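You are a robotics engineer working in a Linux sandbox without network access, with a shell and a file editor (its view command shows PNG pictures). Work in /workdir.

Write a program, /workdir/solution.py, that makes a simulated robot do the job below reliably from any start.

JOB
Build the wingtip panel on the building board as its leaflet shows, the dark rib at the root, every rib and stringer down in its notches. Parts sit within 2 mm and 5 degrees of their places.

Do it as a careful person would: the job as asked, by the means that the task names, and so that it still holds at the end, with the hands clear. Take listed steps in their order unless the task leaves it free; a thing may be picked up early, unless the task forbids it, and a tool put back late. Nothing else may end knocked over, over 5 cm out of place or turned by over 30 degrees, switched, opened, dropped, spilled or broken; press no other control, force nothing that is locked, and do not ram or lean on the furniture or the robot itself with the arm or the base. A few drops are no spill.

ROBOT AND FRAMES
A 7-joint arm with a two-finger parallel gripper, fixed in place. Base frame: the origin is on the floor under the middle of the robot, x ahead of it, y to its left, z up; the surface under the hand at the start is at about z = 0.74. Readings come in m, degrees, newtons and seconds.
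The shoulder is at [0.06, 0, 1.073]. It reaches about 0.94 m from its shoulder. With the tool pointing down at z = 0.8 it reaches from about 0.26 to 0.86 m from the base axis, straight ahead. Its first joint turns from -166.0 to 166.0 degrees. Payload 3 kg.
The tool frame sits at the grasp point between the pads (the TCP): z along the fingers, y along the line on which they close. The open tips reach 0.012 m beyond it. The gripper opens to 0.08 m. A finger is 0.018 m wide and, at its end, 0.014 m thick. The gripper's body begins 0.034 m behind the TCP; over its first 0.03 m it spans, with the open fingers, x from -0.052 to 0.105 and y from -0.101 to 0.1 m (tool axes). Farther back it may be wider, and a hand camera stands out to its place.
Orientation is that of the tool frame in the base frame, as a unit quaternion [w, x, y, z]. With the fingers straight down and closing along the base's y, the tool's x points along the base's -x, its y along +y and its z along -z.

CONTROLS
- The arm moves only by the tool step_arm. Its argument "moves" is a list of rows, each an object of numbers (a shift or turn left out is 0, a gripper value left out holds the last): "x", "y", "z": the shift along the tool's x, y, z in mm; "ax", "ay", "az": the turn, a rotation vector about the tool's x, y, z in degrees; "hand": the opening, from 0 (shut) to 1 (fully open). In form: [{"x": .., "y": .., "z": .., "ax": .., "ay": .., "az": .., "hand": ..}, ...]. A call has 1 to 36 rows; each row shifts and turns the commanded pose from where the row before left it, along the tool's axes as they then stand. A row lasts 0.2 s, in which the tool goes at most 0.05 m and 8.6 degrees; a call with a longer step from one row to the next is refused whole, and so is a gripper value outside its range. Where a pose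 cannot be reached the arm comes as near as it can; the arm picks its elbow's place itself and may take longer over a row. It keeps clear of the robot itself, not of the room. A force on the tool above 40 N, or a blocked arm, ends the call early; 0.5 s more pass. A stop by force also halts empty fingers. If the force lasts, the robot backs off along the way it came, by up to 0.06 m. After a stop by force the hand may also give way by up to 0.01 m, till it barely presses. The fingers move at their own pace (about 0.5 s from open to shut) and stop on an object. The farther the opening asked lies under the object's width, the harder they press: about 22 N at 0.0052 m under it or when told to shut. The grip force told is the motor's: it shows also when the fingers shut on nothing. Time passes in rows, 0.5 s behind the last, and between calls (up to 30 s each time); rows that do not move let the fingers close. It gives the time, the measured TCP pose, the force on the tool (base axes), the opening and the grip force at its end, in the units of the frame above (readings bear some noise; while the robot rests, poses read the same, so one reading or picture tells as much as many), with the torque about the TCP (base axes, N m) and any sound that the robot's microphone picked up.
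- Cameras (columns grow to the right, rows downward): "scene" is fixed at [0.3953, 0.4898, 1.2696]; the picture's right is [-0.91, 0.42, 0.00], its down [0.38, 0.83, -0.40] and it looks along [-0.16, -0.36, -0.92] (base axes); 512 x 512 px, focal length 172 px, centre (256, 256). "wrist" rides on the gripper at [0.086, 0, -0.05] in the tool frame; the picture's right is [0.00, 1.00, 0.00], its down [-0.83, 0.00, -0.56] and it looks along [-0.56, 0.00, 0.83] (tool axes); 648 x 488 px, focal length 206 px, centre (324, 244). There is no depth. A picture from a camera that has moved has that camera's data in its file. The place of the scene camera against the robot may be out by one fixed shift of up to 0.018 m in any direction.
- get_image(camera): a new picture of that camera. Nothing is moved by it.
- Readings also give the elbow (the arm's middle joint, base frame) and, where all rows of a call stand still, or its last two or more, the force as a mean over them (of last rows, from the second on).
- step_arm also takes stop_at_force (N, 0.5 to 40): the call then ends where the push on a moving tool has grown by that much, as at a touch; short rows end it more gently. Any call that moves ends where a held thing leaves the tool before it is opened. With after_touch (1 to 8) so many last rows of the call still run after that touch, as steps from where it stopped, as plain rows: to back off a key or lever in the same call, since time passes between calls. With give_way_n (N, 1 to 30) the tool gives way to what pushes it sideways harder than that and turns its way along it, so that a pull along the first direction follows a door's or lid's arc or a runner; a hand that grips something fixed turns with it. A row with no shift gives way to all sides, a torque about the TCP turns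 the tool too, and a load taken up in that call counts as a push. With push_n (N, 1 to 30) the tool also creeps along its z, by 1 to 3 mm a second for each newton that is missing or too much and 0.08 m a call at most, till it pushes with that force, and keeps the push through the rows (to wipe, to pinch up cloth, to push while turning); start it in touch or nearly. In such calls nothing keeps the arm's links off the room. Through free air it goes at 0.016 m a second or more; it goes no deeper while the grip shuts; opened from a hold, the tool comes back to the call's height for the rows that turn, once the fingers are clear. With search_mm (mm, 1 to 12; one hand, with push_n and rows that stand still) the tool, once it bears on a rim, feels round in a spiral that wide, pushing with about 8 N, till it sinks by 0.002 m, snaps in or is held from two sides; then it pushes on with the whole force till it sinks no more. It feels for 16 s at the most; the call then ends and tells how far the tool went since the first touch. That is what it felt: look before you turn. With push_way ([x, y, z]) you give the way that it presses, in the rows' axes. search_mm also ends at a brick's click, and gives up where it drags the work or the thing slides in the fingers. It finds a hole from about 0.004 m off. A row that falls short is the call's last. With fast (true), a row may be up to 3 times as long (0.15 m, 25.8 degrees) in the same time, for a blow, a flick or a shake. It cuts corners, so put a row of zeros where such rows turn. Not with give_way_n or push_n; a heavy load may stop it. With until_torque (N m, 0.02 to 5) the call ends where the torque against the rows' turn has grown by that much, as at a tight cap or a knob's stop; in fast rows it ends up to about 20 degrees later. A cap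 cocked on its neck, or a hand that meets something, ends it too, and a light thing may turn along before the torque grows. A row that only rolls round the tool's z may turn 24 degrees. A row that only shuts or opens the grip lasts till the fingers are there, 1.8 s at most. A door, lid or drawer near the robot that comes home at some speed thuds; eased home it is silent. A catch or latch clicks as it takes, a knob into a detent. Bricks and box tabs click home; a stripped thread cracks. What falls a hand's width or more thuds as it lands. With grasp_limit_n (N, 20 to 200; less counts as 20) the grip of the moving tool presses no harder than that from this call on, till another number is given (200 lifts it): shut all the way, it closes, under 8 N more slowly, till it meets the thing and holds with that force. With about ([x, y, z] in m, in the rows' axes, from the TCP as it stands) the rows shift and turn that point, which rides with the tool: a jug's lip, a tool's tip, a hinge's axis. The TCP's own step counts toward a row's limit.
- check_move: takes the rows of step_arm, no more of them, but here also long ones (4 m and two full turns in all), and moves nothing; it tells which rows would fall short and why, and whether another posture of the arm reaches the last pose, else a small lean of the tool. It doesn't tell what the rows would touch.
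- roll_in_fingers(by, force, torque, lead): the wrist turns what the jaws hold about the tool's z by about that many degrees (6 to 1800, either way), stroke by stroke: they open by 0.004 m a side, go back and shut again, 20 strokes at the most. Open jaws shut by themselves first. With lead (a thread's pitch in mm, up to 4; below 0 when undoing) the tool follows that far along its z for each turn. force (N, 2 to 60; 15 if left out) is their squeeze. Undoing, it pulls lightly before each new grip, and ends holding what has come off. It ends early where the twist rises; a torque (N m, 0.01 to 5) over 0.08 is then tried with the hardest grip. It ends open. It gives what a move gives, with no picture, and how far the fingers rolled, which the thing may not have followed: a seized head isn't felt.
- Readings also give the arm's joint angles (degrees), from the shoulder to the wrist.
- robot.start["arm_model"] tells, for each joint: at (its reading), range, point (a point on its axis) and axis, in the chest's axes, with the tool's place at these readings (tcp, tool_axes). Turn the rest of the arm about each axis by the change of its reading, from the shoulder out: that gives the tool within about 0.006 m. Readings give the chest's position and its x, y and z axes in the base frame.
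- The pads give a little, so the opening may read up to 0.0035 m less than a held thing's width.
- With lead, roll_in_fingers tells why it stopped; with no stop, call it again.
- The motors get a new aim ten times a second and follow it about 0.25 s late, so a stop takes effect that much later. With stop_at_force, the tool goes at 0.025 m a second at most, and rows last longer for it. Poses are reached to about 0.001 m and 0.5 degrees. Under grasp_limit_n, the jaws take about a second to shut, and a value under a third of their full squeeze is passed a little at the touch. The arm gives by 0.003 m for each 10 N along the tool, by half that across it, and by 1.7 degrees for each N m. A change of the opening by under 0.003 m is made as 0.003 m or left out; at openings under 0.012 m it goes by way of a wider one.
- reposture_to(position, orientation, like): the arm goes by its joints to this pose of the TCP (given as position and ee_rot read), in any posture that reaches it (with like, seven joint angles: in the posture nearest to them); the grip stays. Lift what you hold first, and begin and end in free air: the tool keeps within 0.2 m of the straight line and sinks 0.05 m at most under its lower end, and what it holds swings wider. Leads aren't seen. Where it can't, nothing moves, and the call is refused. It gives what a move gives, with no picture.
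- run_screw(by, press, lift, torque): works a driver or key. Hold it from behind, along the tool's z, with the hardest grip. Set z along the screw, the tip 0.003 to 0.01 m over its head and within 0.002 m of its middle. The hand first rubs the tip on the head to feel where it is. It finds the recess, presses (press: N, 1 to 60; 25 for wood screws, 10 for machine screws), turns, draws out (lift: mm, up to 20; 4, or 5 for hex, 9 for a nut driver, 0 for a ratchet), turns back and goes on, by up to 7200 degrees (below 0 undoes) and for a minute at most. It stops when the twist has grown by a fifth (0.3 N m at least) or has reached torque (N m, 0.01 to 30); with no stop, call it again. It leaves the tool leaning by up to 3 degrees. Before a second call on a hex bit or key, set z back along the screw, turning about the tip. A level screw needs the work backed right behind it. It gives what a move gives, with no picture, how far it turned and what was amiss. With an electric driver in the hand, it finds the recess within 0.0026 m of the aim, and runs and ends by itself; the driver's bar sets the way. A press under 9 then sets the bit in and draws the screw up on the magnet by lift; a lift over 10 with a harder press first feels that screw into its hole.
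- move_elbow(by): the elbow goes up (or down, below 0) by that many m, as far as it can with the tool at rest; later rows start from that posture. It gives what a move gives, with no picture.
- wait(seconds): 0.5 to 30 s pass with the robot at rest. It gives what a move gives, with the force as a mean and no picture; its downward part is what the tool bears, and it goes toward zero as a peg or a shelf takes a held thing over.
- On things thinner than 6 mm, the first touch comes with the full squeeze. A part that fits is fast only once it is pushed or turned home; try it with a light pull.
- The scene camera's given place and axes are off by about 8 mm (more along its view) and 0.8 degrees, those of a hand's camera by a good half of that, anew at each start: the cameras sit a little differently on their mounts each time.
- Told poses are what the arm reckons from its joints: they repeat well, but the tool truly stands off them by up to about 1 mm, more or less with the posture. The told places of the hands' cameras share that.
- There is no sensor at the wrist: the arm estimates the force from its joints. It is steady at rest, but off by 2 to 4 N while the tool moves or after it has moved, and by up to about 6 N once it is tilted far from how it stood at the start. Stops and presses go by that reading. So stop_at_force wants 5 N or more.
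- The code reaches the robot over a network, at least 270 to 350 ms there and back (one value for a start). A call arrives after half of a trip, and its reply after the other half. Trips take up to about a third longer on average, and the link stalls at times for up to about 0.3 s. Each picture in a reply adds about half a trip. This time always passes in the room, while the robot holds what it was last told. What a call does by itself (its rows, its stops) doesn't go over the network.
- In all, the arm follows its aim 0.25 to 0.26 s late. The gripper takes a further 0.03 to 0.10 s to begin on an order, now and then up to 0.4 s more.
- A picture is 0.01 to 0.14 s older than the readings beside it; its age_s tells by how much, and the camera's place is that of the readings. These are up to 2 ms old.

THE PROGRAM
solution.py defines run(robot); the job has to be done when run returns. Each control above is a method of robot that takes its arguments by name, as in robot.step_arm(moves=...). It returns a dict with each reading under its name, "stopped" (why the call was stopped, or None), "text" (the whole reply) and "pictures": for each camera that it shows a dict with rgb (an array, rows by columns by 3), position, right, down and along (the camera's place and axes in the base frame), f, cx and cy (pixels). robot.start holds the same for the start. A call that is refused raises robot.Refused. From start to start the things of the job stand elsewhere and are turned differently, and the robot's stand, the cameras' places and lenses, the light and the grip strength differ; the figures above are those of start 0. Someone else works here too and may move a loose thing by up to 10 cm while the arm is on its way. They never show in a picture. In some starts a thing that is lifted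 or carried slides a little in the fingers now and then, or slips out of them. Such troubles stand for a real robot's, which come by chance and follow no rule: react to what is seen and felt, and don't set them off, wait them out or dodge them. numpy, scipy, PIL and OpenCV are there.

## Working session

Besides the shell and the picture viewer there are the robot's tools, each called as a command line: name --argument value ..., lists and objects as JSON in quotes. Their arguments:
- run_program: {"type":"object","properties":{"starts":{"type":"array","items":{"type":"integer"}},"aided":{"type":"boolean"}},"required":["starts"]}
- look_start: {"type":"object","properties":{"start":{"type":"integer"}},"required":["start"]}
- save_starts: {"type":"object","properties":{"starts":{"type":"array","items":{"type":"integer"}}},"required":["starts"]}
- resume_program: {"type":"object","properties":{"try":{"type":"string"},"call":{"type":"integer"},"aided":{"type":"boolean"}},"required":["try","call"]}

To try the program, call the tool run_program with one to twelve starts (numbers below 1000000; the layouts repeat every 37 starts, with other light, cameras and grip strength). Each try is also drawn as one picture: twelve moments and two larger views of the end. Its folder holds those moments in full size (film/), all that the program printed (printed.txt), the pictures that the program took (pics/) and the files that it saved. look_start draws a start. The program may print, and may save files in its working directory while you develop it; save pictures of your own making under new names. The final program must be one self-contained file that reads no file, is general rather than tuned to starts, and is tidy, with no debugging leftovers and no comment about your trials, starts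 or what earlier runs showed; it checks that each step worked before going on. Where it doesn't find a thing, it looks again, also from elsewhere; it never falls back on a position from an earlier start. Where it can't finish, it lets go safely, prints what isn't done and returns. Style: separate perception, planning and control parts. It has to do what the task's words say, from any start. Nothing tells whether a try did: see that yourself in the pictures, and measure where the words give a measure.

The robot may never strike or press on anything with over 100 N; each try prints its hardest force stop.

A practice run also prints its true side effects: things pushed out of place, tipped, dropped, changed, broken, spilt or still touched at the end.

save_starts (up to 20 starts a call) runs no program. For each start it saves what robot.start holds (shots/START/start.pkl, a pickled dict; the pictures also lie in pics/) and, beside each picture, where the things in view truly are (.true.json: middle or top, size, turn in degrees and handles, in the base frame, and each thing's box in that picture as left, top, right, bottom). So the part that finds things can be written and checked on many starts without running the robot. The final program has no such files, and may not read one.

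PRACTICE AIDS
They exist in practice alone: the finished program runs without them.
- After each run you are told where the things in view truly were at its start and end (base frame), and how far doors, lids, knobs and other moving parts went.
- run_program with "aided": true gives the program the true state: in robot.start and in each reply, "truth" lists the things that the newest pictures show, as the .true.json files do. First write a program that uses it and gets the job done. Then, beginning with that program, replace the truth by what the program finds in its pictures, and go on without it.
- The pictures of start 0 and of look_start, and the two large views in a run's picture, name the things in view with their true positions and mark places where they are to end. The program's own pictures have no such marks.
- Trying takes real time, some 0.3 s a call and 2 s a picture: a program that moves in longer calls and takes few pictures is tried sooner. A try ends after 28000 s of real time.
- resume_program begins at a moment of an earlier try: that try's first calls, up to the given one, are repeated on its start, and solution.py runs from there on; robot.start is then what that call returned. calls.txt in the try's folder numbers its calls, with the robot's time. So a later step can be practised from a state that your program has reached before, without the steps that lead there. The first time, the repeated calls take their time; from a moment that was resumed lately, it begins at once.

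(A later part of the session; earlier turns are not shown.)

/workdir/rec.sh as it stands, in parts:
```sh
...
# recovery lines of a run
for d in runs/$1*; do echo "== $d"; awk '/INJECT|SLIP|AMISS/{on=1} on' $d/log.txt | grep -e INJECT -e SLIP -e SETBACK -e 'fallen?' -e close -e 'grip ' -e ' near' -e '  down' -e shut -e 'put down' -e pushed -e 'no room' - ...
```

run_program --starts '[36,37,38,39,40,41,42,43,44,45,46,47]'

```text
start 36: the program ran to its end; ended at 520 s after 329 calls; force stops 0; side effects: none; picture: runs/031_start36/film.png
truly, at the start (base frame, m): building board middle [0.37, 0.487, 0.752], turned -42.0 degrees; leading edge strip middle [0.62, 0.342, 0.763], turned 53.0 degrees; trailing edge strip middle [0.656, 0.314, 0.759], turned 53.0 degrees; slotted spar middle [0.742, 0.249, 0.765], turned 53.0 degrees; dark root rib middle [0.102, 0.697, 0.763], turned -60.0 degrees; wing rib middle [0.068, 0.755, 0.763], turned -60.0 degrees; wing rib middle [0.051, 0.785, 0.763], turned -60.0 degrees; wing rib middle [0.085, 0.726, 0.763], turned -60.0 degrees; wing rib middle [0.119, 0.667, 0.763], turned -60.0 degrees; wing rib middle [0.136, 0.638, 0.763], turned -60.0 degrees; square stringer middle [0.688, 0.29, 0.757], turned 53.0 degrees; square stringer middle [0.714, 0.27, 0.757], turned 53.0 degrees; leaflet middle [0.538, 0.698, 0.873], turned -45.0 degrees
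truly, at the end (base frame, m): building board middle [0.37, 0.487, 0.752], turned -42.0 degrees; leading edge strip middle [0.42, 0.542, 0.765], turned -42.0 degrees; trailing edge strip middle [0.32, 0.432, 0.761], turned -42.0 degrees; slotted spar middle [0.383, 0.502, 0.767], turned 138.0 degrees; dark root rib middle [0.266, 0.581, 0.771], turned -42.0 degrees; wing rib middle [0.475, 0.394, 0.771], turned -42.0 degrees; wing rib middle [0.391, 0.469, 0.771], turned -42.0 degrees; wing rib middle [0.433, 0.432, 0.771], turned -42.0 degrees; wing rib middle [0.349, 0.506, 0.771], turned -42.0 degrees; wing rib middle [0.308, 0.544, 0.771], turned -42.0 degrees; square stringer middle [0.399, 0.521, 0.781], turned 138.0 degrees; square stringer middle [0.356, 0.472, 0.775], turned 138.0 degrees; strip rest middle [0.68, 0.296, 0.751], turned 53.0 degrees; leaflet middle [0.538, 0.698, 0.873], turned -45.0 degrees
the panel is built

start 37: the program ran to its end; ended at 486 s after 312 calls; force stops 0; side effects: none; picture: runs/031_start37/film.png
truly, at the start (base frame, m): building board middle [0.396, 0.425, 0.752], turned -51.0 degrees; leading edge strip middle [0.718, 0.159, 0.749], turned 43.0 degrees; trailing edge strip middle [0.601, 0.248, 0.759], turned 45.0 degrees; slotted spar middle [0.748, 0.125, 0.751], turned -130.0 degrees; dark root rib middle [0.174, 0.65, 0.763], turned -68.0 degrees; wing rib middle [0.149, 0.713, 0.763], turned -68.0 degrees; wing rib middle [0.136, 0.744, 0.763], turned -68.0 degrees; wing rib middle [0.162, 0.681, 0.763], turned -68.0 degrees; wing rib middle [0.187, 0.619, 0.763], turned -68.0 degrees; wing rib middle [0.2, 0.587, 0.763], turned -68.0 degrees; square stringer middle [0.629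, 0.219, 0.757], turned 45.0 degrees; square stringer middle [0.653, 0.196, 0.757], turned 45.0 degrees; strip rest middle [0.622, 0.226, 0.751], turned 45.0 degrees; leaflet middle [0.577, 0.611, 0.873], turned -46.0 degrees
truly, at the end (base frame, m): building board middle [0.396, 0.425, 0.752], turned -51.0 degrees; leading edge strip middle [0.454, 0.471, 0.765], turned -51.0 degrees; trailing edge strip middle [0.337, 0.379, 0.761], turned -51.0 degrees; slotted spar middle [0.411, 0.438, 0.767], turned -51.0 degrees; dark root rib middle [0.309, 0.535, 0.771], turned -52.0 degrees; wing rib middle [0.483, 0.316, 0.771], turned -51.0 degrees; wing rib middle [0.413, 0.404, 0.771], turned -52.0 degrees; wing rib middle [0.344, 0.491, 0.771], turned -52.0 degrees; wing rib middle [0.448, 0.36, 0.771], turned -51.0 degrees; wing rib middle [0.378, 0.448, 0.771], turned -52.0 degrees; square stringer middle [0.43, 0.453, 0.781], turned 128.0 degrees; square stringer middle [0.379, 0.413, 0.775], turned 129.0 degrees; strip rest middle [0.622, 0.226, 0.751], turned 45.0 degrees; leaflet middle [0.577, 0.611, 0.873], turned -46.0 degrees
the panel is built

start 38: the program ran to its end; ended at 475 s after 317 calls; force stops 0; side effects: none; picture: runs/031_start38/film.png
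truly, at the start (base frame, m): building board middle [0.363, 0.397, 0.752], turned -39.0 degrees; leading edge strip middle [0.536, 0.181, 0.763], turned 56.0 degrees; trailing edge strip middle [0.573, 0.156, 0.759], turned 56.0 degrees; slotted spar middle [0.743, 0.11, 0.751], turned -138.0 degrees; dark root rib middle [0.124, 0.639, 0.763], turned -76.0 degrees; wing rib middle [0.108, 0.705, 0.763], turned -76.0 degrees; wing rib middle [0.1, 0.738, 0.763], turned -76.0 degrees; wing rib middle [0.116, 0.672, 0.763], turned -76.0 degrees; wing rib middle [0.132, 0.606, 0.763], turned -76.0 degrees; wing rib middle [0.14, 0.573, 0.763], turned -76.0 degrees; square stringer middle [0.607, 0.134, 0.757], turned 56.0 degrees; square stringer middle [0.634, 0.116, 0.757], turned 56.0 degrees; rib holder middle [0.12, 0.655, 0.747], turned -76.0 degrees
truly, at the end (base frame, m): building board middle [0.363, 0.397, 0.752], turned -39.0 degrees; leading edge strip middle [0.409, 0.454, 0.765], turned -39.0 degrees; trailing edge strip middle [0.316, 0.339, 0.761], turned -39.0 degrees; slotted spar middle [0.375, 0.412, 0.767], turned -39.0 degrees; dark root rib middle [0.255, 0.486, 0.771], turned -39.0 degrees; wing rib middle [0.472, 0.309, 0.771], turned -39.0 degrees; wing rib middle [0.385, 0.38, 0.771], turned -39.0 degrees; wing rib middle [0.342, 0.415, 0.771], turned -39.0 degrees; wing rib middle [0.429, 0.344, 0.771], turned -39.0 degrees; wing rib middle [0.298, 0.451, 0.771], turned -39.0 degrees; square stringer middle [0.35, 0.381, 0.775], turned 141.0 degrees; square stringer middle [0.391, 0.432, 0.781], turned 141.0 degrees; strip rest middle [0.598, 0.14, 0.751], turned 56.0 degrees; leaflet middle [0.553, 0.594, 0.873], turned -45.0 degrees
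the panel is built

start 39: the program ran to its end; ended at 516 s after 337 calls; force stops 0; side effects: none; picture: runs/031_start39/film.png
truly, at the start (base frame, m): building board middle [0.467, 0.436, 0.752], turned -47.0 degrees; leading edge strip middle [0.585, 0.227, 0.763], turned 46.0 degrees; trailing edge strip middle [0.649, 0.217, 0.759], turned 41.0 degrees; slotted spar middle [0.744, 0.089, 0.759], turned 23.0 degrees; dark root rib middle [0.252, 0.709, 0.763], turned -13.0 degrees; wing rib middle [0.186, 0.724, 0.763], turned -13.0 degrees; wing rib middle [0.153, 0.732, 0.763], turned -13.0 degrees; wing rib middle [0.219, 0.717, 0.763], turned -13.0 degrees; wing rib middle [0.285, 0.701, 0.763], turned -13.0 degrees; wing rib middle [0.318, 0.694, 0.763], turned -13.0 degrees; square stringer middle [0.676, 0.187, 0.757], turned 41.0 degrees; square stringer middle [0.698, 0.162, 0.757], turned 41.0 degrees; strip rest middle [0.669, 0.194, 0.751], turned 41.0 degrees
truly, at the end (base frame, m): building board middle [0.467, 0.436, 0.752], turned -47.0 degrees; leading edge strip middle [0.521, 0.486, 0.765], turned -47.0 degrees; trailing edge strip middle [0.413, 0.385, 0.761], turned -47.0 degrees; slotted spar middle [0.482, 0.449, 0.767], turned 133.0 degrees; dark root rib middle [0.372, 0.538, 0.771], turned -47.0 degrees; wing rib middle [0.564, 0.334, 0.771], turned -47.0 degrees; wing rib middle [0.449, 0.456, 0.771], turned -47.0 degrees; wing rib middle [0.487, 0.415, 0.771], turned -47.0 degrees; wing rib middle [0.526, 0.375, 0.771], turned -47.0 degrees; wing rib middle [0.41, 0.497, 0.771], turned -47.0 degrees; square stringer middle [0.452, 0.422, 0.775], turned 133.0 degrees; square stringer middle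 [0.5, 0.466, 0.781], turned 133.0 degrees; strip rest middle [0.669, 0.194, 0.751], turned 41.0 degrees; leaflet middle [0.641, 0.592, 0.873], turned -45.0 degrees
the panel is built

start 40: the program ran to its end; ended at 685 s after 397 calls; force stops 1, the hardest at 40 N; side effects: wp spar on the floor; wp rib0 on the floor; wp rib1 on the floor; wp rib3 on the floor; wp rib4 on the floor; wp rib5 on the floor; picture: runs/031_start40/film.png
truly, at the start (base frame, m): building board middle [0.433, 0.484, 0.752], turned -44.0 degrees; leading edge strip middle [0.612, 0.271, 0.763], turned 67.0 degrees; trailing edge strip middle [0.654, 0.254, 0.759], turned 67.0 degrees; slotted spar middle [0.753, 0.213, 0.765], turned 67.0 degrees; dark root rib middle [0.256, 0.743, 0.763], turned -35.0 degrees; wing rib middle [0.2, 0.781, 0.763], turned -35.0 degrees; wing rib middle [0.172, 0.801, 0.763], turned -35.0 degrees; wing rib middle [0.228, 0.762, 0.763], turned -35.0 degrees; wing rib middle [0.284, 0.724, 0.763], turned -35.0 degrees; wing rib middle [0.312, 0.704, 0.763], turned -35.0 degrees; square stringer middle [0.691, 0.239, 0.757], turned 67.0 degrees; square stringer middle [0.721, 0.226, 0.757], turned 67.0 degrees; rib holder middle [0.242, 0.753, 0.747], turned -35.0 degrees
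truly, at the end (base frame, m): building board middle [0.383, 0.526, 0.752], turned -56.0 degrees; leading edge strip middle [0.671, 0.457, 0.746], turned -140.0 degrees; trailing edge strip middle [0.359, 0.502, 0.766], turned -41.0 degrees; wing rib middle [0.178, 0.811, 0.768], turned -33.0 degrees; square stringer middle [0.691, 0.239, 0.757], turned 67.0 degrees; square stringer middle [0.721, 0.226, 0.757], turned 67.0 degrees; rib holder middle [0.232, 0.787, 0.747], turned -37.0 degrees; leaflet middle [0.591, 0.733, 0.873], turned -40.0 degrees
the board is no longer where it was seen
the arm was stopped: stopped in row 20: the force on the tool passed its limit at 40 N (the readings are from after the stop); the commanded pose is now the measured one
the building board is not to be seen
the building board is not to be seen
the building board is not to be seen
the board is no longer where it was seen
the board is no longer where it was seen
the board is no longer where it was seen
the board is no longer where it was seen
the board is no longer where it was seen
the board is no longer where it was seen
the board is no longer where it was seen
not done: rib at x 140, y 0 mm, stringer at x 0, y -21 mm, stringer at x 0, y 44 mm

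start 41: the program ran to its end; ended at 549 s after 344 calls; force stops 0; side effects: none; picture: runs/031_start41/film.png
truly, at the start (base frame, m): building board middle [0.437, 0.407, 0.752], turned 139.0 degrees; leading edge strip middle [0.616, 0.235, 0.763], turned 55.0 degrees; trailing edge strip middle [0.653, 0.21, 0.759], turned 55.0 degrees; slotted spar middle [0.777, 0.105, 0.751], turned -137.0 degrees; dark root rib middle [0.182, 0.635, 0.763], turned -70.0 degrees; wing rib middle [0.159, 0.699, 0.763], turned -70.0 degrees; wing rib middle [0.148, 0.731, 0.763], turned -70.0 degrees; wing rib middle [0.17, 0.667, 0.763], turned -70.0 degrees; wing rib middle [0.193, 0.603, 0.763], turned -70.0 degrees; wing rib middle [0.205, 0.571, 0.763], turned -70.0 degrees; square stringer middle [0.686, 0.187, 0.757], turned 55.0 degrees; square stringer middle [0.713, 0.168, 0.757], turned 55.0 degrees; rib holder middle [0.176, 0.651, 0.747], turned -70.0 degrees; leaflet middle [0.573, 0.662, 0.873], turned -45.0 degrees
truly, at the end (base frame, m): building board middle [0.437, 0.407, 0.752], turned 139.0 degrees; leading edge strip middle [0.389, 0.351, 0.765], turned 139.0 degrees; trailing edge strip middle [0.486, 0.463, 0.761], turned 139.0 degrees; slotted spar middle [0.425, 0.392, 0.767], turned -41.0 degrees; dark root rib middle [0.543, 0.315, 0.771], turned 139.0 degrees; wing rib middle [0.331, 0.498, 0.771], turned 139.0 degrees; wing rib middle [0.374, 0.461, 0.771], turned 139.0 degrees; wing rib middle [0.458, 0.388, 0.771], turned 139.0 degrees; wing rib middle [0.501, 0.352, 0.771], turned 139.0 degrees; wing rib middle [0.416, 0.425, 0.771], turned 139.0 degrees; square stringer middle [0.45, 0.423, 0.775],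 turned 139.0 degrees; square stringer middle [0.408, 0.374, 0.781], turned 139.0 degrees; rib holder middle [0.176, 0.651, 0.747], turned -70.0 degrees; leaflet middle [0.573, 0.662, 0.873], turned -45.0 degrees
the panel is built

start 42: the program ran to its end; ended at 610 s after 387 calls; force stops 0; side effects: none; picture: runs/031_start42/film.png
truly, at the start (base frame, m): building board middle [0.405, 0.504, 0.752], turned -41.0 degrees; leading edge strip middle [0.546, 0.292, 0.763], turned 42.0 degrees; trailing edge strip middle [0.576, 0.259, 0.759], turned 42.0 degrees; slotted spar middle [0.649, 0.179, 0.765], turned 42.0 degrees; dark root rib middle [0.131, 0.693, 0.763], turned -60.0 degrees; wing rib middle [0.097, 0.751, 0.763], turned -60.0 degrees; wing rib middle [0.08, 0.781, 0.763], turned -60.0 degrees; wing rib middle [0.114, 0.722, 0.763], turned -60.0 degrees; wing rib middle [0.148, 0.663, 0.763], turned -60.0 degrees; wing rib middle [0.165, 0.634, 0.763], turned -60.0 degrees; square stringer middle [0.603, 0.23, 0.757], turned 42.0 degrees; square stringer middle [0.626, 0.205, 0.757], turned 42.0 degrees; rib holder middle [0.122, 0.707, 0.747], turned -60.0 degrees
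truly, at the end (base frame, m): building board middle [0.405, 0.504, 0.752], turned -41.0 degrees; leading edge strip middle [0.453, 0.56, 0.765], turned -41.0 degrees; trailing edge strip middle [0.356, 0.448, 0.761], turned -41.0 degrees; slotted spar middle [0.418, 0.519, 0.767], turned 139.0 degrees; dark root rib middle [0.3, 0.597, 0.771], turned -41.0 degrees; wing rib middle [0.511, 0.414, 0.771], turned -41.0 degrees; wing rib middle [0.427, 0.487, 0.771], turned -41.0 degrees; wing rib middle [0.469, 0.45, 0.771], turned -41.0 degrees; wing rib middle [0.385, 0.524, 0.771], turned -41.0 degrees; wing rib middle [0.342, 0.56, 0.771], turned -41.0 degrees; square stringer middle [0.392, 0.489, 0.775], turned 139.0 degrees; square stringer middle [0.435, 0.538, 0.781], turned 139.0 degrees; strip rest middle [0.597, 0.237, 0.751], turned 42.0 degrees; leaflet middle [0.561, 0.674, 0.873], turned -45.0 degrees
the panel is built

start 43: the program ran to its end; ended at 485 s after 319 calls; force stops 0; side effects: none; picture: runs/031_start43/film.png
truly, at the start (base frame, m): building board middle [0.386, 0.509, 0.752], turned -49.0 degrees; leading edge strip middle [0.549, 0.291, 0.763], turned 36.0 degrees; trailing edge strip middle [0.575, 0.254, 0.759], turned 36.0 degrees; slotted spar middle [0.639, 0.167, 0.765], turned 36.0 degrees; dark root rib middle [0.106, 0.709, 0.763], turned -37.0 degrees; wing rib middle [0.052, 0.75, 0.763], turned -37.0 degrees; wing rib middle [0.024, 0.77, 0.763], turned -37.0 degrees; wing rib middle [0.079, 0.729, 0.763], turned -37.0 degrees; wing rib middle [0.133, 0.689, 0.763], turned -37.0 degrees; wing rib middle [0.16, 0.668, 0.763], turned -37.0 degrees; square stringer middle [0.599,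 0.222, 0.757], turned 36.0 degrees; square stringer middle [0.618, 0.195, 0.757], turned 36.0 degrees; leaflet middle [0.538, 0.697, 0.873], turned -44.0 degrees; strip rest middle [0.593, 0.23, 0.751], turned 36.0 degrees
truly, at the end (base frame, m): building board middle [0.386, 0.509, 0.752], turned -49.0 degrees; leading edge strip middle [0.443, 0.558, 0.765], turned -49.0 degrees; trailing edge strip middle [0.33, 0.461, 0.761], turned -49.0 degrees; slotted spar middle [0.401, 0.522, 0.767], turned 131.0 degrees; dark root rib middle [0.296, 0.617, 0.771], turned -50.0 degrees; wing rib middle [0.442, 0.446, 0.771], turned -50.0 degrees; wing rib middle [0.333, 0.574, 0.771], turned -49.0 degrees; wing rib middle [0.478, 0.404, 0.771], turned -49.0 degrees; wing rib middle [0.369, 0.532, 0.771], turned -49.0 degrees; wing rib middle [0.405, 0.489, 0.771], turned -49.0 degrees; square stringer middle [0.421, 0.539, 0.781], turned 131.0 degrees; square stringer middle [0.371, 0.498, 0.775], turned 131.0 degrees; strip rest middle [0.593, 0.23, 0.751], turned 36.0 degrees; leaflet middle [0.538, 0.697, 0.873], turned -44.0 degrees
the panel is built

start 44: the program ran to its end; ended at 588 s after 363 calls; force stops 0; side effects: none; picture: runs/031_start44/film.png
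truly, at the start (base frame, m): building board middle [0.428, 0.543, 0.752], turned -46.0 degrees; leading edge strip middle [0.677, 0.408, 0.763], turned 48.0 degrees; trailing edge strip middle [0.711, 0.378, 0.759], turned 48.0 degrees; slotted spar middle [0.791, 0.306, 0.765], turned 48.0 degrees; dark root rib middle [0.155, 0.744, 0.763], turned -36.0 degrees; wing rib middle [0.1, 0.784, 0.763], turned -36.0 degrees; wing rib middle [0.072, 0.804, 0.763], turned -36.0 degrees; wing rib middle [0.127, 0.764, 0.763], turned -36.0 degrees; wing rib middle [0.182, 0.724, 0.763], turned -36.0 degrees; wing rib middle [0.21, 0.704, 0.763], turned -36.0 degrees; square stringer middle [0.74, 0.351, 0.757], turned 48.0 degrees; square stringer middle [0.765, 0.329, 0.757], turned 48.0 degrees
truly, at the end (base frame, m): building board middle [0.428, 0.543, 0.752], turned -46.0 degrees; leading edge strip middle [0.482, 0.595, 0.765], turned -46.0 degrees; trailing edge strip middle [0.375, 0.491, 0.761], turned -46.0 degrees; slotted spar middle [0.443, 0.556, 0.767], turned 134.0 degrees; dark root rib middle [0.331, 0.643, 0.771], turned -46.0 degrees; wing rib middle [0.448, 0.523, 0.771], turned -46.0 degrees; wing rib middle [0.527, 0.443, 0.771], turned -46.0 degrees; wing rib middle [0.487, 0.483, 0.771], turned -46.0 degrees; wing rib middle [0.409, 0.563, 0.771], turned -46.0 degrees; wing rib middle [0.37, 0.603, 0.771], turned -46.0 degrees; square stringer middle [0.413, 0.529, 0.775], turned 134.0 degrees; square stringer middle [0.46, 0.574, 0.781], turned 134.0 degrees; leaflet middle [0.568, 0.726, 0.873], turned -44.0 degrees; strip rest middle [0.733, 0.358, 0.751], turned 48.0 degrees
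the panel is built

start 45: the program ran to its end; ended at 538 s after 341 calls; force stops 0; side effects: none; picture: runs/031_start45/film.png
truly, at the start (base frame, m): building board middle [0.302, 0.465, 0.752], turned -46.0 degrees; leading edge strip middle [0.463, 0.315, 0.763], turned 45.0 degrees; trailing edge strip middle [0.495, 0.283, 0.759], turned 45.0 degrees; slotted spar middle [0.645, 0.225, 0.751], turned 47.0 degrees; dark root rib middle [0.036, 0.685, 0.763], turned -66.0 degrees; wing rib middle [0.008, 0.747, 0.763], turned -66.0 degrees; wing rib middle [-0.005, 0.779, 0.763], turned -66.0 degrees; wing rib middle [0.022, 0.716, 0.763], turned -66.0 degrees; wing rib middle [0.049, 0.654, 0.763], turned -66.0 degrees; wing rib middle [0.063, 0.623, 0.763], turned -66.0 degrees; square stringer middle [0.523, 0.255, 0.757], turned 45.0 degrees; square stringer middle [0.547, 0.231, 0.757], turned 45.0 degrees; strip rest middle [0.516, 0.262, 0.751], turned 45.0 degrees
truly, at the end (base frame, m): building board middle [0.302, 0.465, 0.752], turned -46.0 degrees; leading edge strip middle [0.355, 0.516, 0.765], turned -46.0 degrees; trailing edge strip middle [0.249, 0.413, 0.761], turned -46.0 degrees; slotted spar middle [0.316, 0.479, 0.767], turned 134.0 degrees; dark root rib middle [0.205, 0.566, 0.771], turned -46.0 degrees; wing rib middle [0.4, 0.365, 0.771], turned -46.0 degrees; wing rib middle [0.361, 0.405, 0.771], turned -46.0 degrees; wing rib middle [0.244, 0.526, 0.771], turned -46.0 degrees; wing rib middle [0.283, 0.485, 0.771], turned -46.0 degrees; wing rib middle [0.322, 0.445, 0.771], turned -46.0 degrees; square stringer middle [0.333, 0.496, 0.781], turned 134.0 degrees; square stringer middle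 [0.287, 0.451, 0.775], turned 134.0 degrees; strip rest middle [0.516, 0.262, 0.751], turned 45.0 degrees; leaflet middle [0.421, 0.679, 0.873], turned -49.0 degrees
the panel is built

start 46: the program ran to its end; ended at 542 s after 351 calls; force stops 0; side effects: none; picture: runs/031_start46/film.png
truly, at the start (base frame, m): building board middle [0.562, 0.127, 0.752], turned -95.0 degrees; leading edge strip middle [0.558, -0.111, 0.763], turned 0.0 degrees; trailing edge strip middle [0.558, -0.156, 0.759], turned 0.0 degrees; slotted spar middle [0.579, -0.319, 0.751], turned -176.0 degrees; dark root rib middle [0.547, 0.474, 0.763], turned -78.0 degrees; wing rib middle [0.532, 0.541, 0.763], turned -78.0 degrees; wing rib middle [0.525, 0.574, 0.763], turned -78.0 degrees; wing rib middle [0.539, 0.508, 0.763], turned -78.0 degrees; wing rib middle [0.554, 0.441, 0.763], turned -78.0 degrees; wing rib middle [0.561, 0.408, 0.763], turned -78.0 degrees; square stringer middle [0.558, -0.196, 0.757], turned 0.0 degrees; square stringer middle [0.558, -0.229, 0.757], turned 0.0 degrees; rib holder middle [0.543, 0.491, 0.747], turned -78.0 degrees
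truly, at the end (base frame, m): building board middle [0.562, 0.127, 0.752], turned -95.0 degrees; leading edge strip middle [0.636, 0.121, 0.765], turned -95.0 degrees; trailing edge strip middle [0.488, 0.133, 0.761], turned -95.0 degrees; slotted spar middle [0.582, 0.125, 0.767], turned -95.0 degrees; dark root rib middle [0.574, 0.266, 0.771], turned -95.0 degrees; wing rib middle [0.551, -0.013, 0.771], turned -95.0 degrees; wing rib middle [0.56, 0.099, 0.771], turned -95.0 degrees; wing rib middle [0.556, 0.043, 0.771], turned -95.0 degrees; wing rib middle [0.565, 0.155, 0.771], turned -95.0 degrees; wing rib middle [0.569, 0.211, 0.771], turned -95.0 degrees; square stringer middle [0.606, 0.123, 0.781], turned 85.0 degrees; square stringer middle [0.541, 0.13, 0.775], turned 85.0 degrees; strip rest middle [0.558, -0.186, 0.751], turned 0.0 degrees; leaflet middle [0.8, 0.131, 0.873], turned -89.0 degrees
the panel is built

start 47: the program ran to its end; ended at 517 s after 341 calls; force stops 0; side effects: none; picture: runs/031_start47/film.png
truly, at the start (base frame, m): building board middle [0.461, 0.454, 0.752], turned -44.0 degrees; leading edge strip middle [0.686, 0.27, 0.763], turned 49.0 degrees; trailing edge strip middle [0.72, 0.24, 0.759], turned 49.0 degrees; slotted spar middle [0.802, 0.17, 0.765], turned 49.0 degrees; dark root rib middle [0.238, 0.699, 0.763], turned -31.0 degrees; wing rib middle [0.179, 0.735, 0.763], turned -31.0 degrees; wing rib middle [0.15, 0.752, 0.763], turned -31.0 degrees; wing rib middle [0.208, 0.717, 0.763], turned -31.0 degrees; wing rib middle [0.267, 0.682, 0.763], turned -31.0 degrees; wing rib middle [0.296, 0.664, 0.763], turned -31.0 degrees; square stringer middle [0.751, 0.214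, 0.757], turned 49.0 degrees; square stringer middle [0.776, 0.193, 0.757], turned 49.0 degrees; strip rest middle [0.743, 0.221, 0.751], turned 49.0 degrees
truly, at the end (base frame, m): building board middle [0.461, 0.454, 0.752], turned -44.0 degrees; leading edge strip middle [0.513, 0.507, 0.765], turned -44.0 degrees; trailing edge strip middle [0.409, 0.401, 0.761], turned -44.0 degrees; slotted spar middle [0.475, 0.468, 0.767], turned 136.0 degrees; dark root rib middle [0.362, 0.552, 0.771], turned -44.0 degrees; wing rib middle [0.562, 0.356, 0.771], turned -44.0 degrees; wing rib middle [0.482, 0.434, 0.771], turned -44.0 degrees; wing rib middle [0.442, 0.474, 0.771], turned -44.0 degrees; wing rib middle [0.402, 0.513, 0.771], turned -44.0 degrees; wing rib middle [0.522, 0.395, 0.771], turned -44.0 degrees; square stringer middle [0.493, 0.486, 0.781], turned 135.0 degrees; square stringer middle [0.447, 0.44, 0.775], turned 135.0 degrees; leaflet middle [0.63, 0.644, 0.873], turned -40.0 degrees; strip rest middle [0.743, 0.221, 0.751], turned 49.0 degrees
the panel is built
```

```bash
cd /workdir && python3 sm.py 031; grep -n -e SETBACK -e ASTRAY -e '=====' -e '40 N' runs/031_start40/log.txt | cut -c1-220 | head -40
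```

```text
031_start36 t1 l1 s1 d1 r1 r1 r1 r2 r2 s2 s2 | max [0.7 0.4 0.4 1.3 0.3 0.3] sup 0.85 fol 0.66 | [52]slidl(1,-8,-1) 
031_start37 t1 l1 s1 d1 r1 r1 r2 r1 r1 s2 s2 | max [0.6 0.7 0.4 2.5 0.2 0.2] sup 0.81 fol 0.65 |  
031_start38 t1 l1 s1 d1 r1 r2 r2 r2 r2 s2 s2 | max [0.6 0.8 0.9 1.4 0.3 0.2] sup 0.87 fol 0.66 |  
031_start39 t1 l1 s1 d1 r1 r1 r1 r1 r2 s2 s2 | max [0.9 0.6 0.8 2.1 0.4 0.3] sup 0.79 fol 0.67 | [242]slidr(1,1,-2) [244]slidr(0,-2,1) 
031_start40 t1 l1 s1 d1 r2 r2 r1 r2 r8! r0 r0 r0 r0 r0 r0 r0 r0 r0 r0 r0 | max [0.8 0.3 0.7 1.8 0.3 0.1] sup 0.86 fol 0.38 | [302]slidr(-2,0,5) [310]the board is no longer where it was seen [311]the arm was stopped: stopped in row 20: the fo [312]astray279 [315]     heard: thud, thud, thud [322]the building board is not to be seen [334]the building board is not to be seen [346]the building board is not to be seen [356]slidr(1,3,-2) ...
031_start41 t1 l2 s1 d2 r2 r2 r2 r2 r2 s2 s2 | max [0.5 1.6 0.5 3.4 0.4 0.2] sup 0.80 fol 0.62 |  
031_start42 t1 l1 s1 d2 r2 r2 r2 r2 r1 s2 s2 | max [0.6 0.6 0.7 1.5 0.3 0.2] sup 0.84 fol 0.69 | [140]slidd(1,-2,-2) [142]slidd(-1,3,4) 
031_start43 t1 l1 s1 d2 r2 r2 r2 r2 r2 s2 s2 | max [0.8 0.8 0.7 1.6 0.2 0.1] sup 0.82 fol 0.63 |  
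031_start44 t9 l1 s1 d1 r2 r1 r1 r1 r2 s2 s2 | max [0.9 0.6 0.6 1.6 0.3 0.2] sup 0.86 fol 0.67 | [126]slids(-2,-9,6) 
031_start45 t1 l1 s1 d1 r1 r1 r1 r1 r2 s2 s2 | max [0.6 0.5 0.7 1.9 0.2 0.2] sup 0.84 fol 0.71 | [40]slidt(-0,-3,0) [140]slidd(0,-2,-2) [142]slidd(-1,-1,3) [144]slidd(1,-1,-2) [238]slidr(-0,-3,1) [315]slids(0,2,-1) 
031_start46 t4 l1 s1 d1 r1 r1 r1 r2 r2 s2 s2 | max [0.8 0.5 0.4 1.4 0.2 0.2] sup 0.89 fol 0.70 | [103]slids(0,-3,0) [266]slidr(0,-3,-1) [268]slidr(-0,-1,2) [328]slids(-1,-9,7) 
031_start47 t1 l1 s1 d2 r2 r2 r1 r2 r2 s2 s2 | max [0.6 0.6 1.  1.9 0.4 0.1] sup 0.72 fol 0.60 | [24]slidt(4,-2,0) 
4:[11] ===== trailing edge at x 0, y -75 mm
36:[39] ===== leading edge at x 0, y 73 mm
83:[71] ===== spar at x 0, y 19 mm
119:[97] ===== dark rib at x -140, y 0 mm
184:[137] ===== rib at x -84, y 0 mm
222:[162] ===== rib at x -28, y 0 mm
269:[193] ===== rib at x 28, y 0 mm
300:[213] ===== rib at x 84, y 0 mm
355:[245] ===== rib at x 140, y 0 mm
469:[310] SETBACK the board is no longer where it was seen
470:[310] ===== rib at x 140, y 0 mm
471:[311]    stop: stopped in row 20: the force on the tool passed its limit at 40 N (the readings are from after the stop); the commanded pose is now the measured one
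472:[311] SETBACK the arm was stopped: stopped in row 20: the force on the tool passed its limit at 40 N (the readings are from after the stop); the commanded pose is now the measured one
473:[311] ===== rib at x 140, y 0 mm
474:[312] ASTRAY [-229.65  157.85    6.9    17.08   24.25   26.18] [-52.3, -54.9, 87.0, 83.8, 41.2, 108.7, 13.5] clock: 464.7
490:[322] SETBACK the building board is not to be seen
491:[322] ===== rib at x 140, y 0 mm
498:[334] SETBACK the building board is not to be seen
499:[334] ===== rib at x 140, y 0 mm
506:[346] SETBACK the building board is not to be seen
507:[346] ===== rib at x 140, y 0 mm
517:[356] SETBACK the board is no longer where it was seen
518:[356] ===== rib at x 140, y 0 mm
526:[362] SETBACK the board is no longer where it was seen
527:[362] ===== rib at x 140, y 0 mm
535:[368] SETBACK the board is no longer where it was seen
536:[368] ===== rib at x 140, y 0 mm
537:[369] ASTRAY [ 0.78 -2.59 -0.27 -0.12 -0.04  0.02] [-87.1, 57.4, 148.8, 159.7, -32.1, 64.2, 25.7] clock: 606.5
554:[375] SETBACK the board is no longer where it was seen
555:[375] ===== rib at x 140, y 0 mm
563:[381] SETBACK the board is no longer where it was seen
564:[381] ===== rib at x 140, y 0 mm
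572:[387] SETBACK the board is no longer where it was seen
573:[387] ===== rib at x 140, y 0 mm
581:[393] SETBACK the board is no longer where it was seen
```

View /workdir/runs/031_start40/film.png

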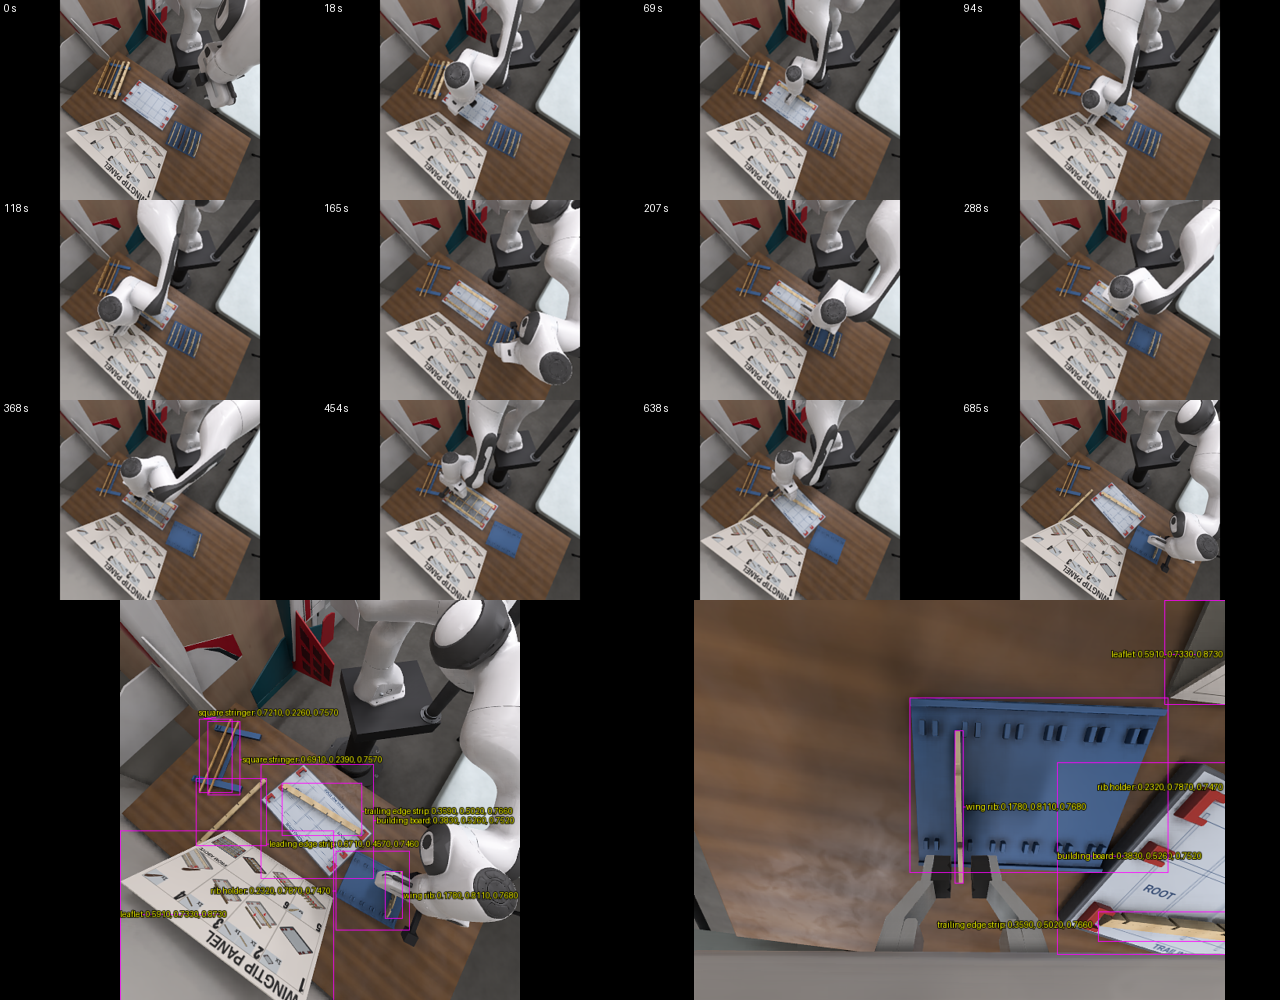

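```bash
cd /workdir && awk '{n=substr($1,2,length($1)-2)+0} /^\[/&&n>=245&&n<=316' runs/031_start40/log.txt | grep -v -e filled | sed 's/  */ /g; s/np.float..//g' | cut -c1-170; ls runs/031_start40/film
```

```text
[245] follow 0.79 2271.60 [-0.1 -0.09 -0.26 -0.07 0.04 0.02]
[245] INSPECT trailing edge at x 0, y -75 mm [-0.3 -0.22 0.73 1.04 -0.05 0.01] 0.92 0.82 532.50 [0.3 0.24 0.85] 
[245] INSPECT leading edge at x 0, y 73 mm [0.21 0.18 0.29 1.36 0.06 0.08] 0.90 0.74 423.75 [0.21 0.41 0.45] 
[245] INSPECT spar at x 0, y 19 mm [ 0.05 0.27 0.21 1.75 -0. -0. ] 0.91 0.80 448.32 [0.05 0.28 0.22] 
[245] INSPECT dark rib at x -140, y 0 mm [-0.14 0.08 0.31 -0.03 0.29 -0.04] 0.86 0.79 229.82 [0.14 0.13 0.67] 
[245] INSPECT rib at x -84, y 0 mm [-0.11 0.24 0.34 0.2 0.2 -0.07] 0.90 0.78 294.98 [0.11 0.32 0.58] 
[245] INSPECT rib at x -28, y 0 mm [-0.14 0.12 0.42 0.02 0.14 -0.09] 0.89 0.72 270.55 [0.14 0.24 0.59] 
[245] INSPECT rib at x 28, y 0 mm [-0.07 0.08 0.33 -0.12 0.09 -0.14] 0.91 0.68 263.93 [0.07 0.25 0.44] 
[245] INSPECT rib at x 84, y 0 mm [-0.79 -0.03 0.38 -0.14 -0.04 -0.14] 0.89 0.73 225.80 [0.79 0.2 0.44] J
[245] ===== rib at x 140, y 0 mm
[245] grip 0.91 [ 3. 0. 25.68 -21.94 0. 178.66] [0. 0. 0. 0. 0. 0.] 17.10 9.97
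[247] near [-0.39 -1.12 0.17 -0.15 -0. 0.01] 0.93 0.77 151.00
[249] down False [-0.51 -0.19 0.12 0.11 0.06 0.03] [-0.1 0.1 -2.1]
[250] shut 3.20 4.00 [ 0.1 0.2 -2.1]
[252] HOLD [-0.64 -0. 0.48 -0.1 0.49 -0. ] 0.93 0.75 3.20
[254] slid? 0.89 0.64 0.91 0.70 [-0.33 -0.23 0.62]
[254] hold [ 0. -0.02 -0. 0.05 0. 0.03] 0.89 0.64 3.20
[254] follow 0.74 1933.42 [-0.46 -0.91 -0.28 -0.11 -0.09 -0.03]
[254] align 0 [-0.2 0.64 14.51 -0.36 0.67 -0.87] 0.21 1.73
[256] slid? 0.90 0.66 0.92 0.64 [-0.35 -0.2 0.79]
[256] hold [-0. 0.01 -0. 0.02 0. -0. ] 0.90 0.66 3.20
[256] follow 0.74 1995.83 [ 0.08 0.04 -0.01 -0.01 -0.01 0.01]
[256] align 1 [-0.2 0.66 14.5 -0.33 0.66 -0.85] 0.22 1.73
[258] hold [-0. 0.01 -0. -0.01 0. 0.01] 0.92 0.71 3.20
[258] follow 0.75 1882.30 [ 0.11 0.05 0.08 -0.03 -0. -0.02]
[258] align 2 [-0.05 1.03 4.1 -0.72 0.42 -1.31] 0.07 2.67
[260] hold [-0. -0.02 -0. -0.03 0. -0.01] 0.92 0.71 3.20
[260] follow 0.75 1886.20 [-0.03 0.06 0.03 0.01 -0.01 0. ]
[260] align 3 [-0.08 1.04 4.14 -0.75 0.43 -1.3 ] 0.10 2.66
[262] slid? 0.92 0.67 0.95 0.70 [-0.53 -0.29 1.37]
[262] hold [-0. -0.01 -0. -0. 0. 0.01] 0.92 0.67 3.20
[262] follow 0.77 1869.15 [-0.04 0.06 -0.01 0.01 -0.01 0.01]
[262] align 4 [-0.15 1.15 5.15 -0.35 0.75 -1.29] 0.18 2.76
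[264] slid? 0.91 0.68 0.91 0.64 [-0.39 -0.25 0.6 ]
[264] hold [-0. 0.05 0. 0.12 0. 0. ] 0.91 0.68 3.20
[264] follow 0.76 1772.80 [-0.16 -0.15 0.09 -0.01 -0.03 0. ]
[264] align 5 [ 0.68 1.33 1.29 -0.92 0.83 -0.77] 0.70 2.29
[266] slid? 0.92 0.67 0.91 0.62 [-0.4 -0.26 0.61]
[266] hold [-0. -0.01 -0. 0. 0. 0.01] 0.92 0.67 3.20
[266] follow 0.78 1767.80 [ 0.03 -0.01 -0.02 0.01 0. 0. ]
[266] align 6 [ 0.66 1.35 1.33 -0.92 0.84 -0.75] 0.67 2.29
[268] slid? 0.91 0.70 0.94 0.70 [-0.52 -0.31 0.75]
[268] hold [-0. -0.02 -0. -0.09 0. -0.02] 0.91 0.70 3.20
[268] follow 0.77 1815.40 [ 0.34 -0.16 0.11 0.02 0.04 0.01]
[268] align 7 [-0.03 0.72 4.78 -0.72 0.46 -1.28] 0.05 2.32
[270] slid? 0.92 0.68 0.94 0.69 [-0.47 -0.3 0.78]
[270] hold [-0. -0. -0. -0.01 0. -0. ] 0.92 0.68 3.20
[270] follow 0.78 1843.30 [-0.05 0.01 -0.13 0.01 -0.01 -0.01]
[270] align 8 [-0.15 0.86 4.69 -0.32 0.78 -1.77] 0.19 3.08
[272] hold [-0. 0. -0. -0. 0. 0.] 0.92 0.71 3.20
[272] follow 0.78 1816.15 [ 0.04 -0.06 0.03 0.01 -0. 0. ]
[272] align 9 [-0.03 0.76 4.73 -0.73 0.47 -1.26] 0.05 2.33
[274] slid? 0.91 0.65 0.94 0.74 [-0.27 -0.11 0.6 ]
[274] hold [ 0. 0.07 -0. 0.25 0. 0.03] 0.91 0.65 3.20
[274] follow 0.77 1818.58 [-0.3 0.14 -0.33 0.01 -0. -0. ]
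[274] align 10 [-0.7 1.69 3.68 -0.11 0.78 -1.22] 0.73 3.22
[276] hold [-0. -0.06 -0. -0.2 0. -0.02] 0.91 0.72 3.20
[276] follow 0.78 1764.88 [ 0.2 0.27 0.43 -0.02 0.02 -0.01]
[276] align 11 [ 0.89 0.95 2.19 -1.29 0.65 -0.76] 0.90 1.91
[278] stop: stopped in row 16: the force on the tool changed by as much as was asked; the commanded pose now lies on the row's line, as far along as the tool got
[278] DOWN True 28.08 10.92 [-0.4 -1.3 0.7] [0.12 0.02 0.05]
[279] slid? 0.92 0.68 0.95 0.76 [-0.57 -0.38 0.79]
[279] hold [-0. -0.01 -0. -0.04 0. 0.17] 0.92 0.68 3.20
[279] follow 0.68 1488.68 [-0.44 -0.09 -0.3 -0.14 0.06 0.03]
[279] bears [-2.47 0.28 11.37 -1.96 1.13 -1.32]
[280] slide 0 11.05 [ 13.79 0.76 -38.87] [-0.7 -3. 5.7]
[281] slide 1 11.05 [ 13.78 0.97 -38.87] [-0.7 -3.1 5.6]
[282] slide 2 10.95 [ 13.77 1.05 -38.77] [-2.5 -3.1 6. ]
[283] slide 3 10.48 [ 13.68 0.07 -38.27] [ 0.7 -0.6 3. ]
[284] slide 4 10.48 [ 13.68 0.57 -38.27] [ 0.7 -0.8 3. ]
[285] slide 5 10.49 [ 13.68 1.07 -38.27] [ 0.7 -0.8 2.9]
[286] slide 6 10.29 [ 13.46 1.36 -38.07] [-0.8 -1.2 3. ]
[287] slide 7 9.40 [ 13.52 1.36 -37.17] [-1.5 -2.7 3.3]
[288] slide 8 9.30 [ 13.45 1.79 -37.07] [-1.1 -2.7 3.2]
[289] stop: stopped in row 6: the force on the tool changed by as much as was asked; the commanded pose now lies on the row's line, as far along as the tool got
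[289] DOWN True 10.30 6.20 [-0.4 -0.9 -2.6] [0.13 0. 0.21]
[291] stop: stopped in row 5: the force on the tool changed by as much as was asked; the commanded pose now lies on the row's line, as far along as the tool got
[291] DOWN True 9.49 5.99 [ 0.7 -1.4 -0.8] [0.16 0.02 0.25]
[293] stop: stopped in row 5: the force on the tool changed by as much as was asked; the commanded pose now lies on the row's line, as far along as the tool got
[293] DOWN True 8.69 6.19 [ 0.5 -1.2 -0.8] [0.03 0.14 0.28]
[295] stop: stopped in row 5: the force on the tool changed by as much as was asked; the commanded pose now lies on the row's line, as far along as the tool got
[295] DOWN True 9.18 6.28 [ 1.2 -0.6 -1.3] [0.08 0.02 0.24]
[297] stop: stopped in row 5: the force on the tool changed by as much as was asked; the commanded pose now lies on the row's line, as far along as the tool got
[297] DOWN True 8.78 5.99 [ 1.3 -0.5 -0.1] [-0.12 0.09 0.28]
[299] stop: stopped in row 5: the force on the tool changed by as much as was asked; the commanded pose now lies on the row's line, as far along as the tool got
[299] DOWN True 8.59 5.99 [ 1.3 -0.1 -0.3] [0.01 0.3 0.26]
[301] stop: stopped in row 4: the force on the tool changed by as much as was asked; the commanded pose now lies on the row's line, as far along as the tool got
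[301] DOWN True 8.89 6.08 [ 0.1 0. -0.3] [-0.04 0.11 0.22]
[302] slid? 0.83 0.20 0.92 0.72 [-1.68 0.21 4.96]
[302] hold [-1.68 0. 0.21 0.16 4.96 0.31] 0.92 0.72 3.20
[302] follow 0.72 1339.53 [-0.13 -0.16 0.17 0.11 -0.02 -0.08]
[302] stuck (0, 0) [-0.44 0.07 6.11 -1.91 6.36 -1.23]
[304] slid? 0.91 0.65 0.91 0.70 [-0.05 0.42 0.31]
[304] hold [ 0. 0.02 0. 0.09 -0. 0.15] 0.91 0.65 3.20
[304] follow 0.76 1327.53 [ 0.17 0.04 -0.14 -0.01 -0.01 0.04]
[304] align 0 [ 0.51 -0.02 -19.68 -2.04 6.14 -0.74] 0.93 1.08
[306] hold [ 0. -0.02 0. -0.02 -0. 0.08] 0.93 0.73 3.20
[306] follow 0.77 1336.22 [ 0.08 -0.07 0.13 0.04 -0.02 -0.02]
[306] align 1 [ 0.5 0.06 -19.89 -1.92 5.98 -0.73] 0.89 1.10
[308] slid? 0.91 0.68 0.91 0.71 [-0.05 0.43 0.36]
[308] hold [ 0. -0.03 0. -0.07 -0. 0.11] 0.91 0.68 3.20
[308] follow 0.68 1325.22 [-0.31 -0.52 0.52 0.45 -0.15 -0.17]
[308] align 2 [ 0.9 -0.11 -19.45 -1.86 5.54 -0.97] 1.25 1.43
[310] slid? 0.88 0.67 0.88 0.67 [-0.11 0.36 0.5 ]
[310] hold [ 0. -0.01 0. -0.04 -0. -0.25] 0.88 0.67 3.20
[310] follow 0.38 1405.60 [ 0.21 -0.34 0.48 -0.45 0.15 -0.02]
[310] SETBACK the board is no longer where it was seen
[310] ===== rib at x 140, y 0 mm
[311] stop: stopped in row 20: the force on the tool passed its limit at 40 N (the readings are from after the stop); the commanded pose is now the measured one
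[311] SETBACK the arm was stopped: stopped in row 20: the force on the tool passed its limit at 40 N (the readings are from after the stop); the commanded pose is now the
[311] ===== rib at x 140, y 0 mm
[312] ASTRAY [-229.65 157.85 6.9 17.08 24.25 26.18] [-52.3, -54.9, 87.0, 83.8, 41.2, 108.7, 13.5] clock: 464.7
[314] board? 0.33
[315] heard: thud, thud, thud
[316] board? 0.58
00_0s.png
01_18s.png
02_69s.png
03_94s.png
04_118s.png
05_165s.png
06_207s.png
07_288s.png
08_368s.png
09_454s.png
10_638s.png
11_685s.png
```

```bash
cd /workdir && cat > solution.py <<'EOF'
def run(robot):
    print(robot.start['text'])
    print(robot.start['arm_model'])
    r=robot.step_arm(moves=[dict(z=3),dict(z=3),{}]); print(r['text'])
    print(robot.check_move(moves=[dict(z=20)])['text'])
EOF
head -c 600 runs/031_start40/calls.txt; sed -n 252,257p runs/031_start40/calls.txt
```

```text
1 0.2 s get_image
2 5.3 s step_arm
3 5.6 s get_image
4 10.3 s step_arm
5 10.6 s get_image
6 13.9 s step_arm
7 14.2 s get_image
8 17.5 s step_arm
9 17.8 s get_image
10 21.1 s step_arm
11 21.4 s get_image
12 31.6 s step_arm
13 31.9 s get_image
14 38.5 s step_arm
15 38.8 s get_image
16 42.0 s step_arm
17 42.2 s get_image
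18 51.7 s step_arm
19 52.0 s get_image
20 53.3 s step_arm
21 55.6 s step_arm
22 56.8 s step_arm
23 58.4 s step_arm
24 58.7 s get_image
25 63.2 s step_arm
26 63.5 s get_image
27 65.1 s step_arm
28 65.4 s get_image
29 66.9 s step_arm
30 67.2 s get_image
31 69.4 s step_arm
32 69.7 s252 382.4 s get_image
253 387.4 s step_arm
254 387.7 s get_image
255 389.1 s step_arm
256 389.3 s get_image
257 390.9 s step_arm
```

resume_program --try "031_start40" --call 255

```text
start 40: the program ran to its end; ended at 391 s after 2 calls; force stops 0; side effects: wp rib2 is still touched; picture: runs/032_start40/film.png
truly, at the start (base frame, m): building board middle [0.433, 0.484, 0.752], turned -44.0 degrees; leading edge strip middle [0.612, 0.271, 0.763], turned 67.0 degrees; trailing edge strip middle [0.654, 0.254, 0.759], turned 67.0 degrees; slotted spar middle [0.753, 0.213, 0.765], turned 67.0 degrees; dark root rib middle [0.256, 0.743, 0.763], turned -35.0 degrees; wing rib middle [0.2, 0.781, 0.763], turned -35.0 degrees; wing rib middle [0.172, 0.801, 0.763], turned -35.0 degrees; wing rib middle [0.228, 0.762, 0.763], turned -35.0 degrees; wing rib middle [0.284, 0.724, 0.763], turned -35.0 degrees; wing rib middle [0.312, 0.704, 0.763], turned -35.0 degrees; square stringer middle [0.691, 0.239, 0.757], turned 67.0 degrees; square stringer middle [0.721, 0.226, 0.757], turned 67.0 degrees; rib holder middle [0.242, 0.753, 0.747], turned -35.0 degrees
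truly, at the end (base frame, m): building board middle [0.433, 0.484, 0.752], turned -44.0 degrees; leading edge strip middle [0.484, 0.537, 0.765], turned -44.0 degrees; trailing edge strip middle [0.381, 0.431, 0.761], turned -44.0 degrees; slotted spar middle [0.447, 0.498, 0.767], turned 136.0 degrees; dark root rib middle [0.333, 0.582, 0.771], turned -44.0 degrees; wing rib middle [0.454, 0.465, 0.771], turned -44.0 degrees; wing rib middle [0.533, 0.388, 0.805], turned -45.0 degrees; wing rib middle [0.373, 0.543, 0.771], turned -44.0 degrees; wing rib middle [0.413, 0.504, 0.771], turned -44.0 degrees; wing rib middle [0.494, 0.426, 0.771], turned -44.0 degrees; square stringer middle [0.691, 0.239, 0.757], turned 67.0 degrees; square stringer middle [0.721, 0.226, 0.757], turned 67.0 degrees; strip rest middle [0.682, 0.243, 0.751], turned 67.0 degrees; leaflet middle [0.583, 0.724, 0.873], turned -46.0 degrees
clock: 389.1
position: [0.5343, 0.3875, 0.8211]
ee_rot: [-0.044, 0.918, 0.378, 0.115]
contact_force: [0.5, -0.4, -1.1]
ft_torque: [-0.06, 0.22, 0.09]
grip_width: 0.0032
gripper_force: 37.1
joint angles: [-121.8, -31.6, 163.7, 121.5, 31.0, 15.8, -208.6]
elbow: [0.2029, 0.1862, 1.3009]
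out of reach, approached as far as the arm can: row 1 (row 1: joint 3, 7 at its end (1 is at the shoulder); short by 0.014 m and 2.0 degrees)
joints allow a turn about the tool's z of: [350.0, 0.0]
chest position: [-0.0001, -0.0002, 1.073]
chest axes: [[1.0, 0.0, 0.0], [0.0, 1.0, 0.0], [0.0, 0.0, 1.0]]
{'at': [75.45, -1.34, 0.66, 122.6, -0.01, 58.77, 76.18], 'range': [[-164.0, 164.0], [-99.0, 99.0], [-164.0, 164.0], [6.0, 174.0], [-164.0, 164.0], [-33.0, 179.0], [-209.0, 119.0]], 'point': [[0.06, 0.0, 0.0], [0.06, 0.0, 0.0], [0.0581, -0.0071, 0.3159], [0.0779, 0.0729, 0.3178], [0.1671, 0.4331, 0.1891], [0.1671, 0.4331, 0.1891], [0.1882, 0.5185, 0.082]], 'axis': [[0.0, 0.0, 1.0], [-0.9679, 0.2512, 0.0], [-0.0059, -0.0226, 0.9997], [-0.9708, 0.2401, -0.0003], [0.2054, 0.8297, -0.519], [-0.9708, 0.24, -0.0004], [0.0003, -0.0008, -1.0]], 'slides': [False, False, False, False, False, False, False], 'tcp': [0.1882, 0.5184, -0.018], 'tool_axes': [[-1.0, 0.0012, -0.0003], [0.0012, 1.0, -0.0008], [0.0003, -0.0008, -1.0]]}
clock: 390.4
position: [0.5355, 0.389, 0.8163]
ee_rot: [-0.044, 0.917, 0.379, 0.115]
contact_force: [-0.1, -0.2, -1.5]
ft_torque: [-0.07, 0.11, 0.01]
grip_width: 0.0032
gripper_force: 37.1
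joint angles: [-122.2, -32.5, 164.1, 120.9, 31.3, 15.6, -208.9]
elbow: [0.2051, 0.1879, 1.2969]
joints allow a turn about the tool's z of: [350.0, 0.0]
chest position: [-0.0001, -0.0002, 1.073]
chest axes: [[1.0, 0.0, 0.0], [0.0, 1.0, 0.0], [0.0, 0.0, 1.0]]
every row is in reach
```

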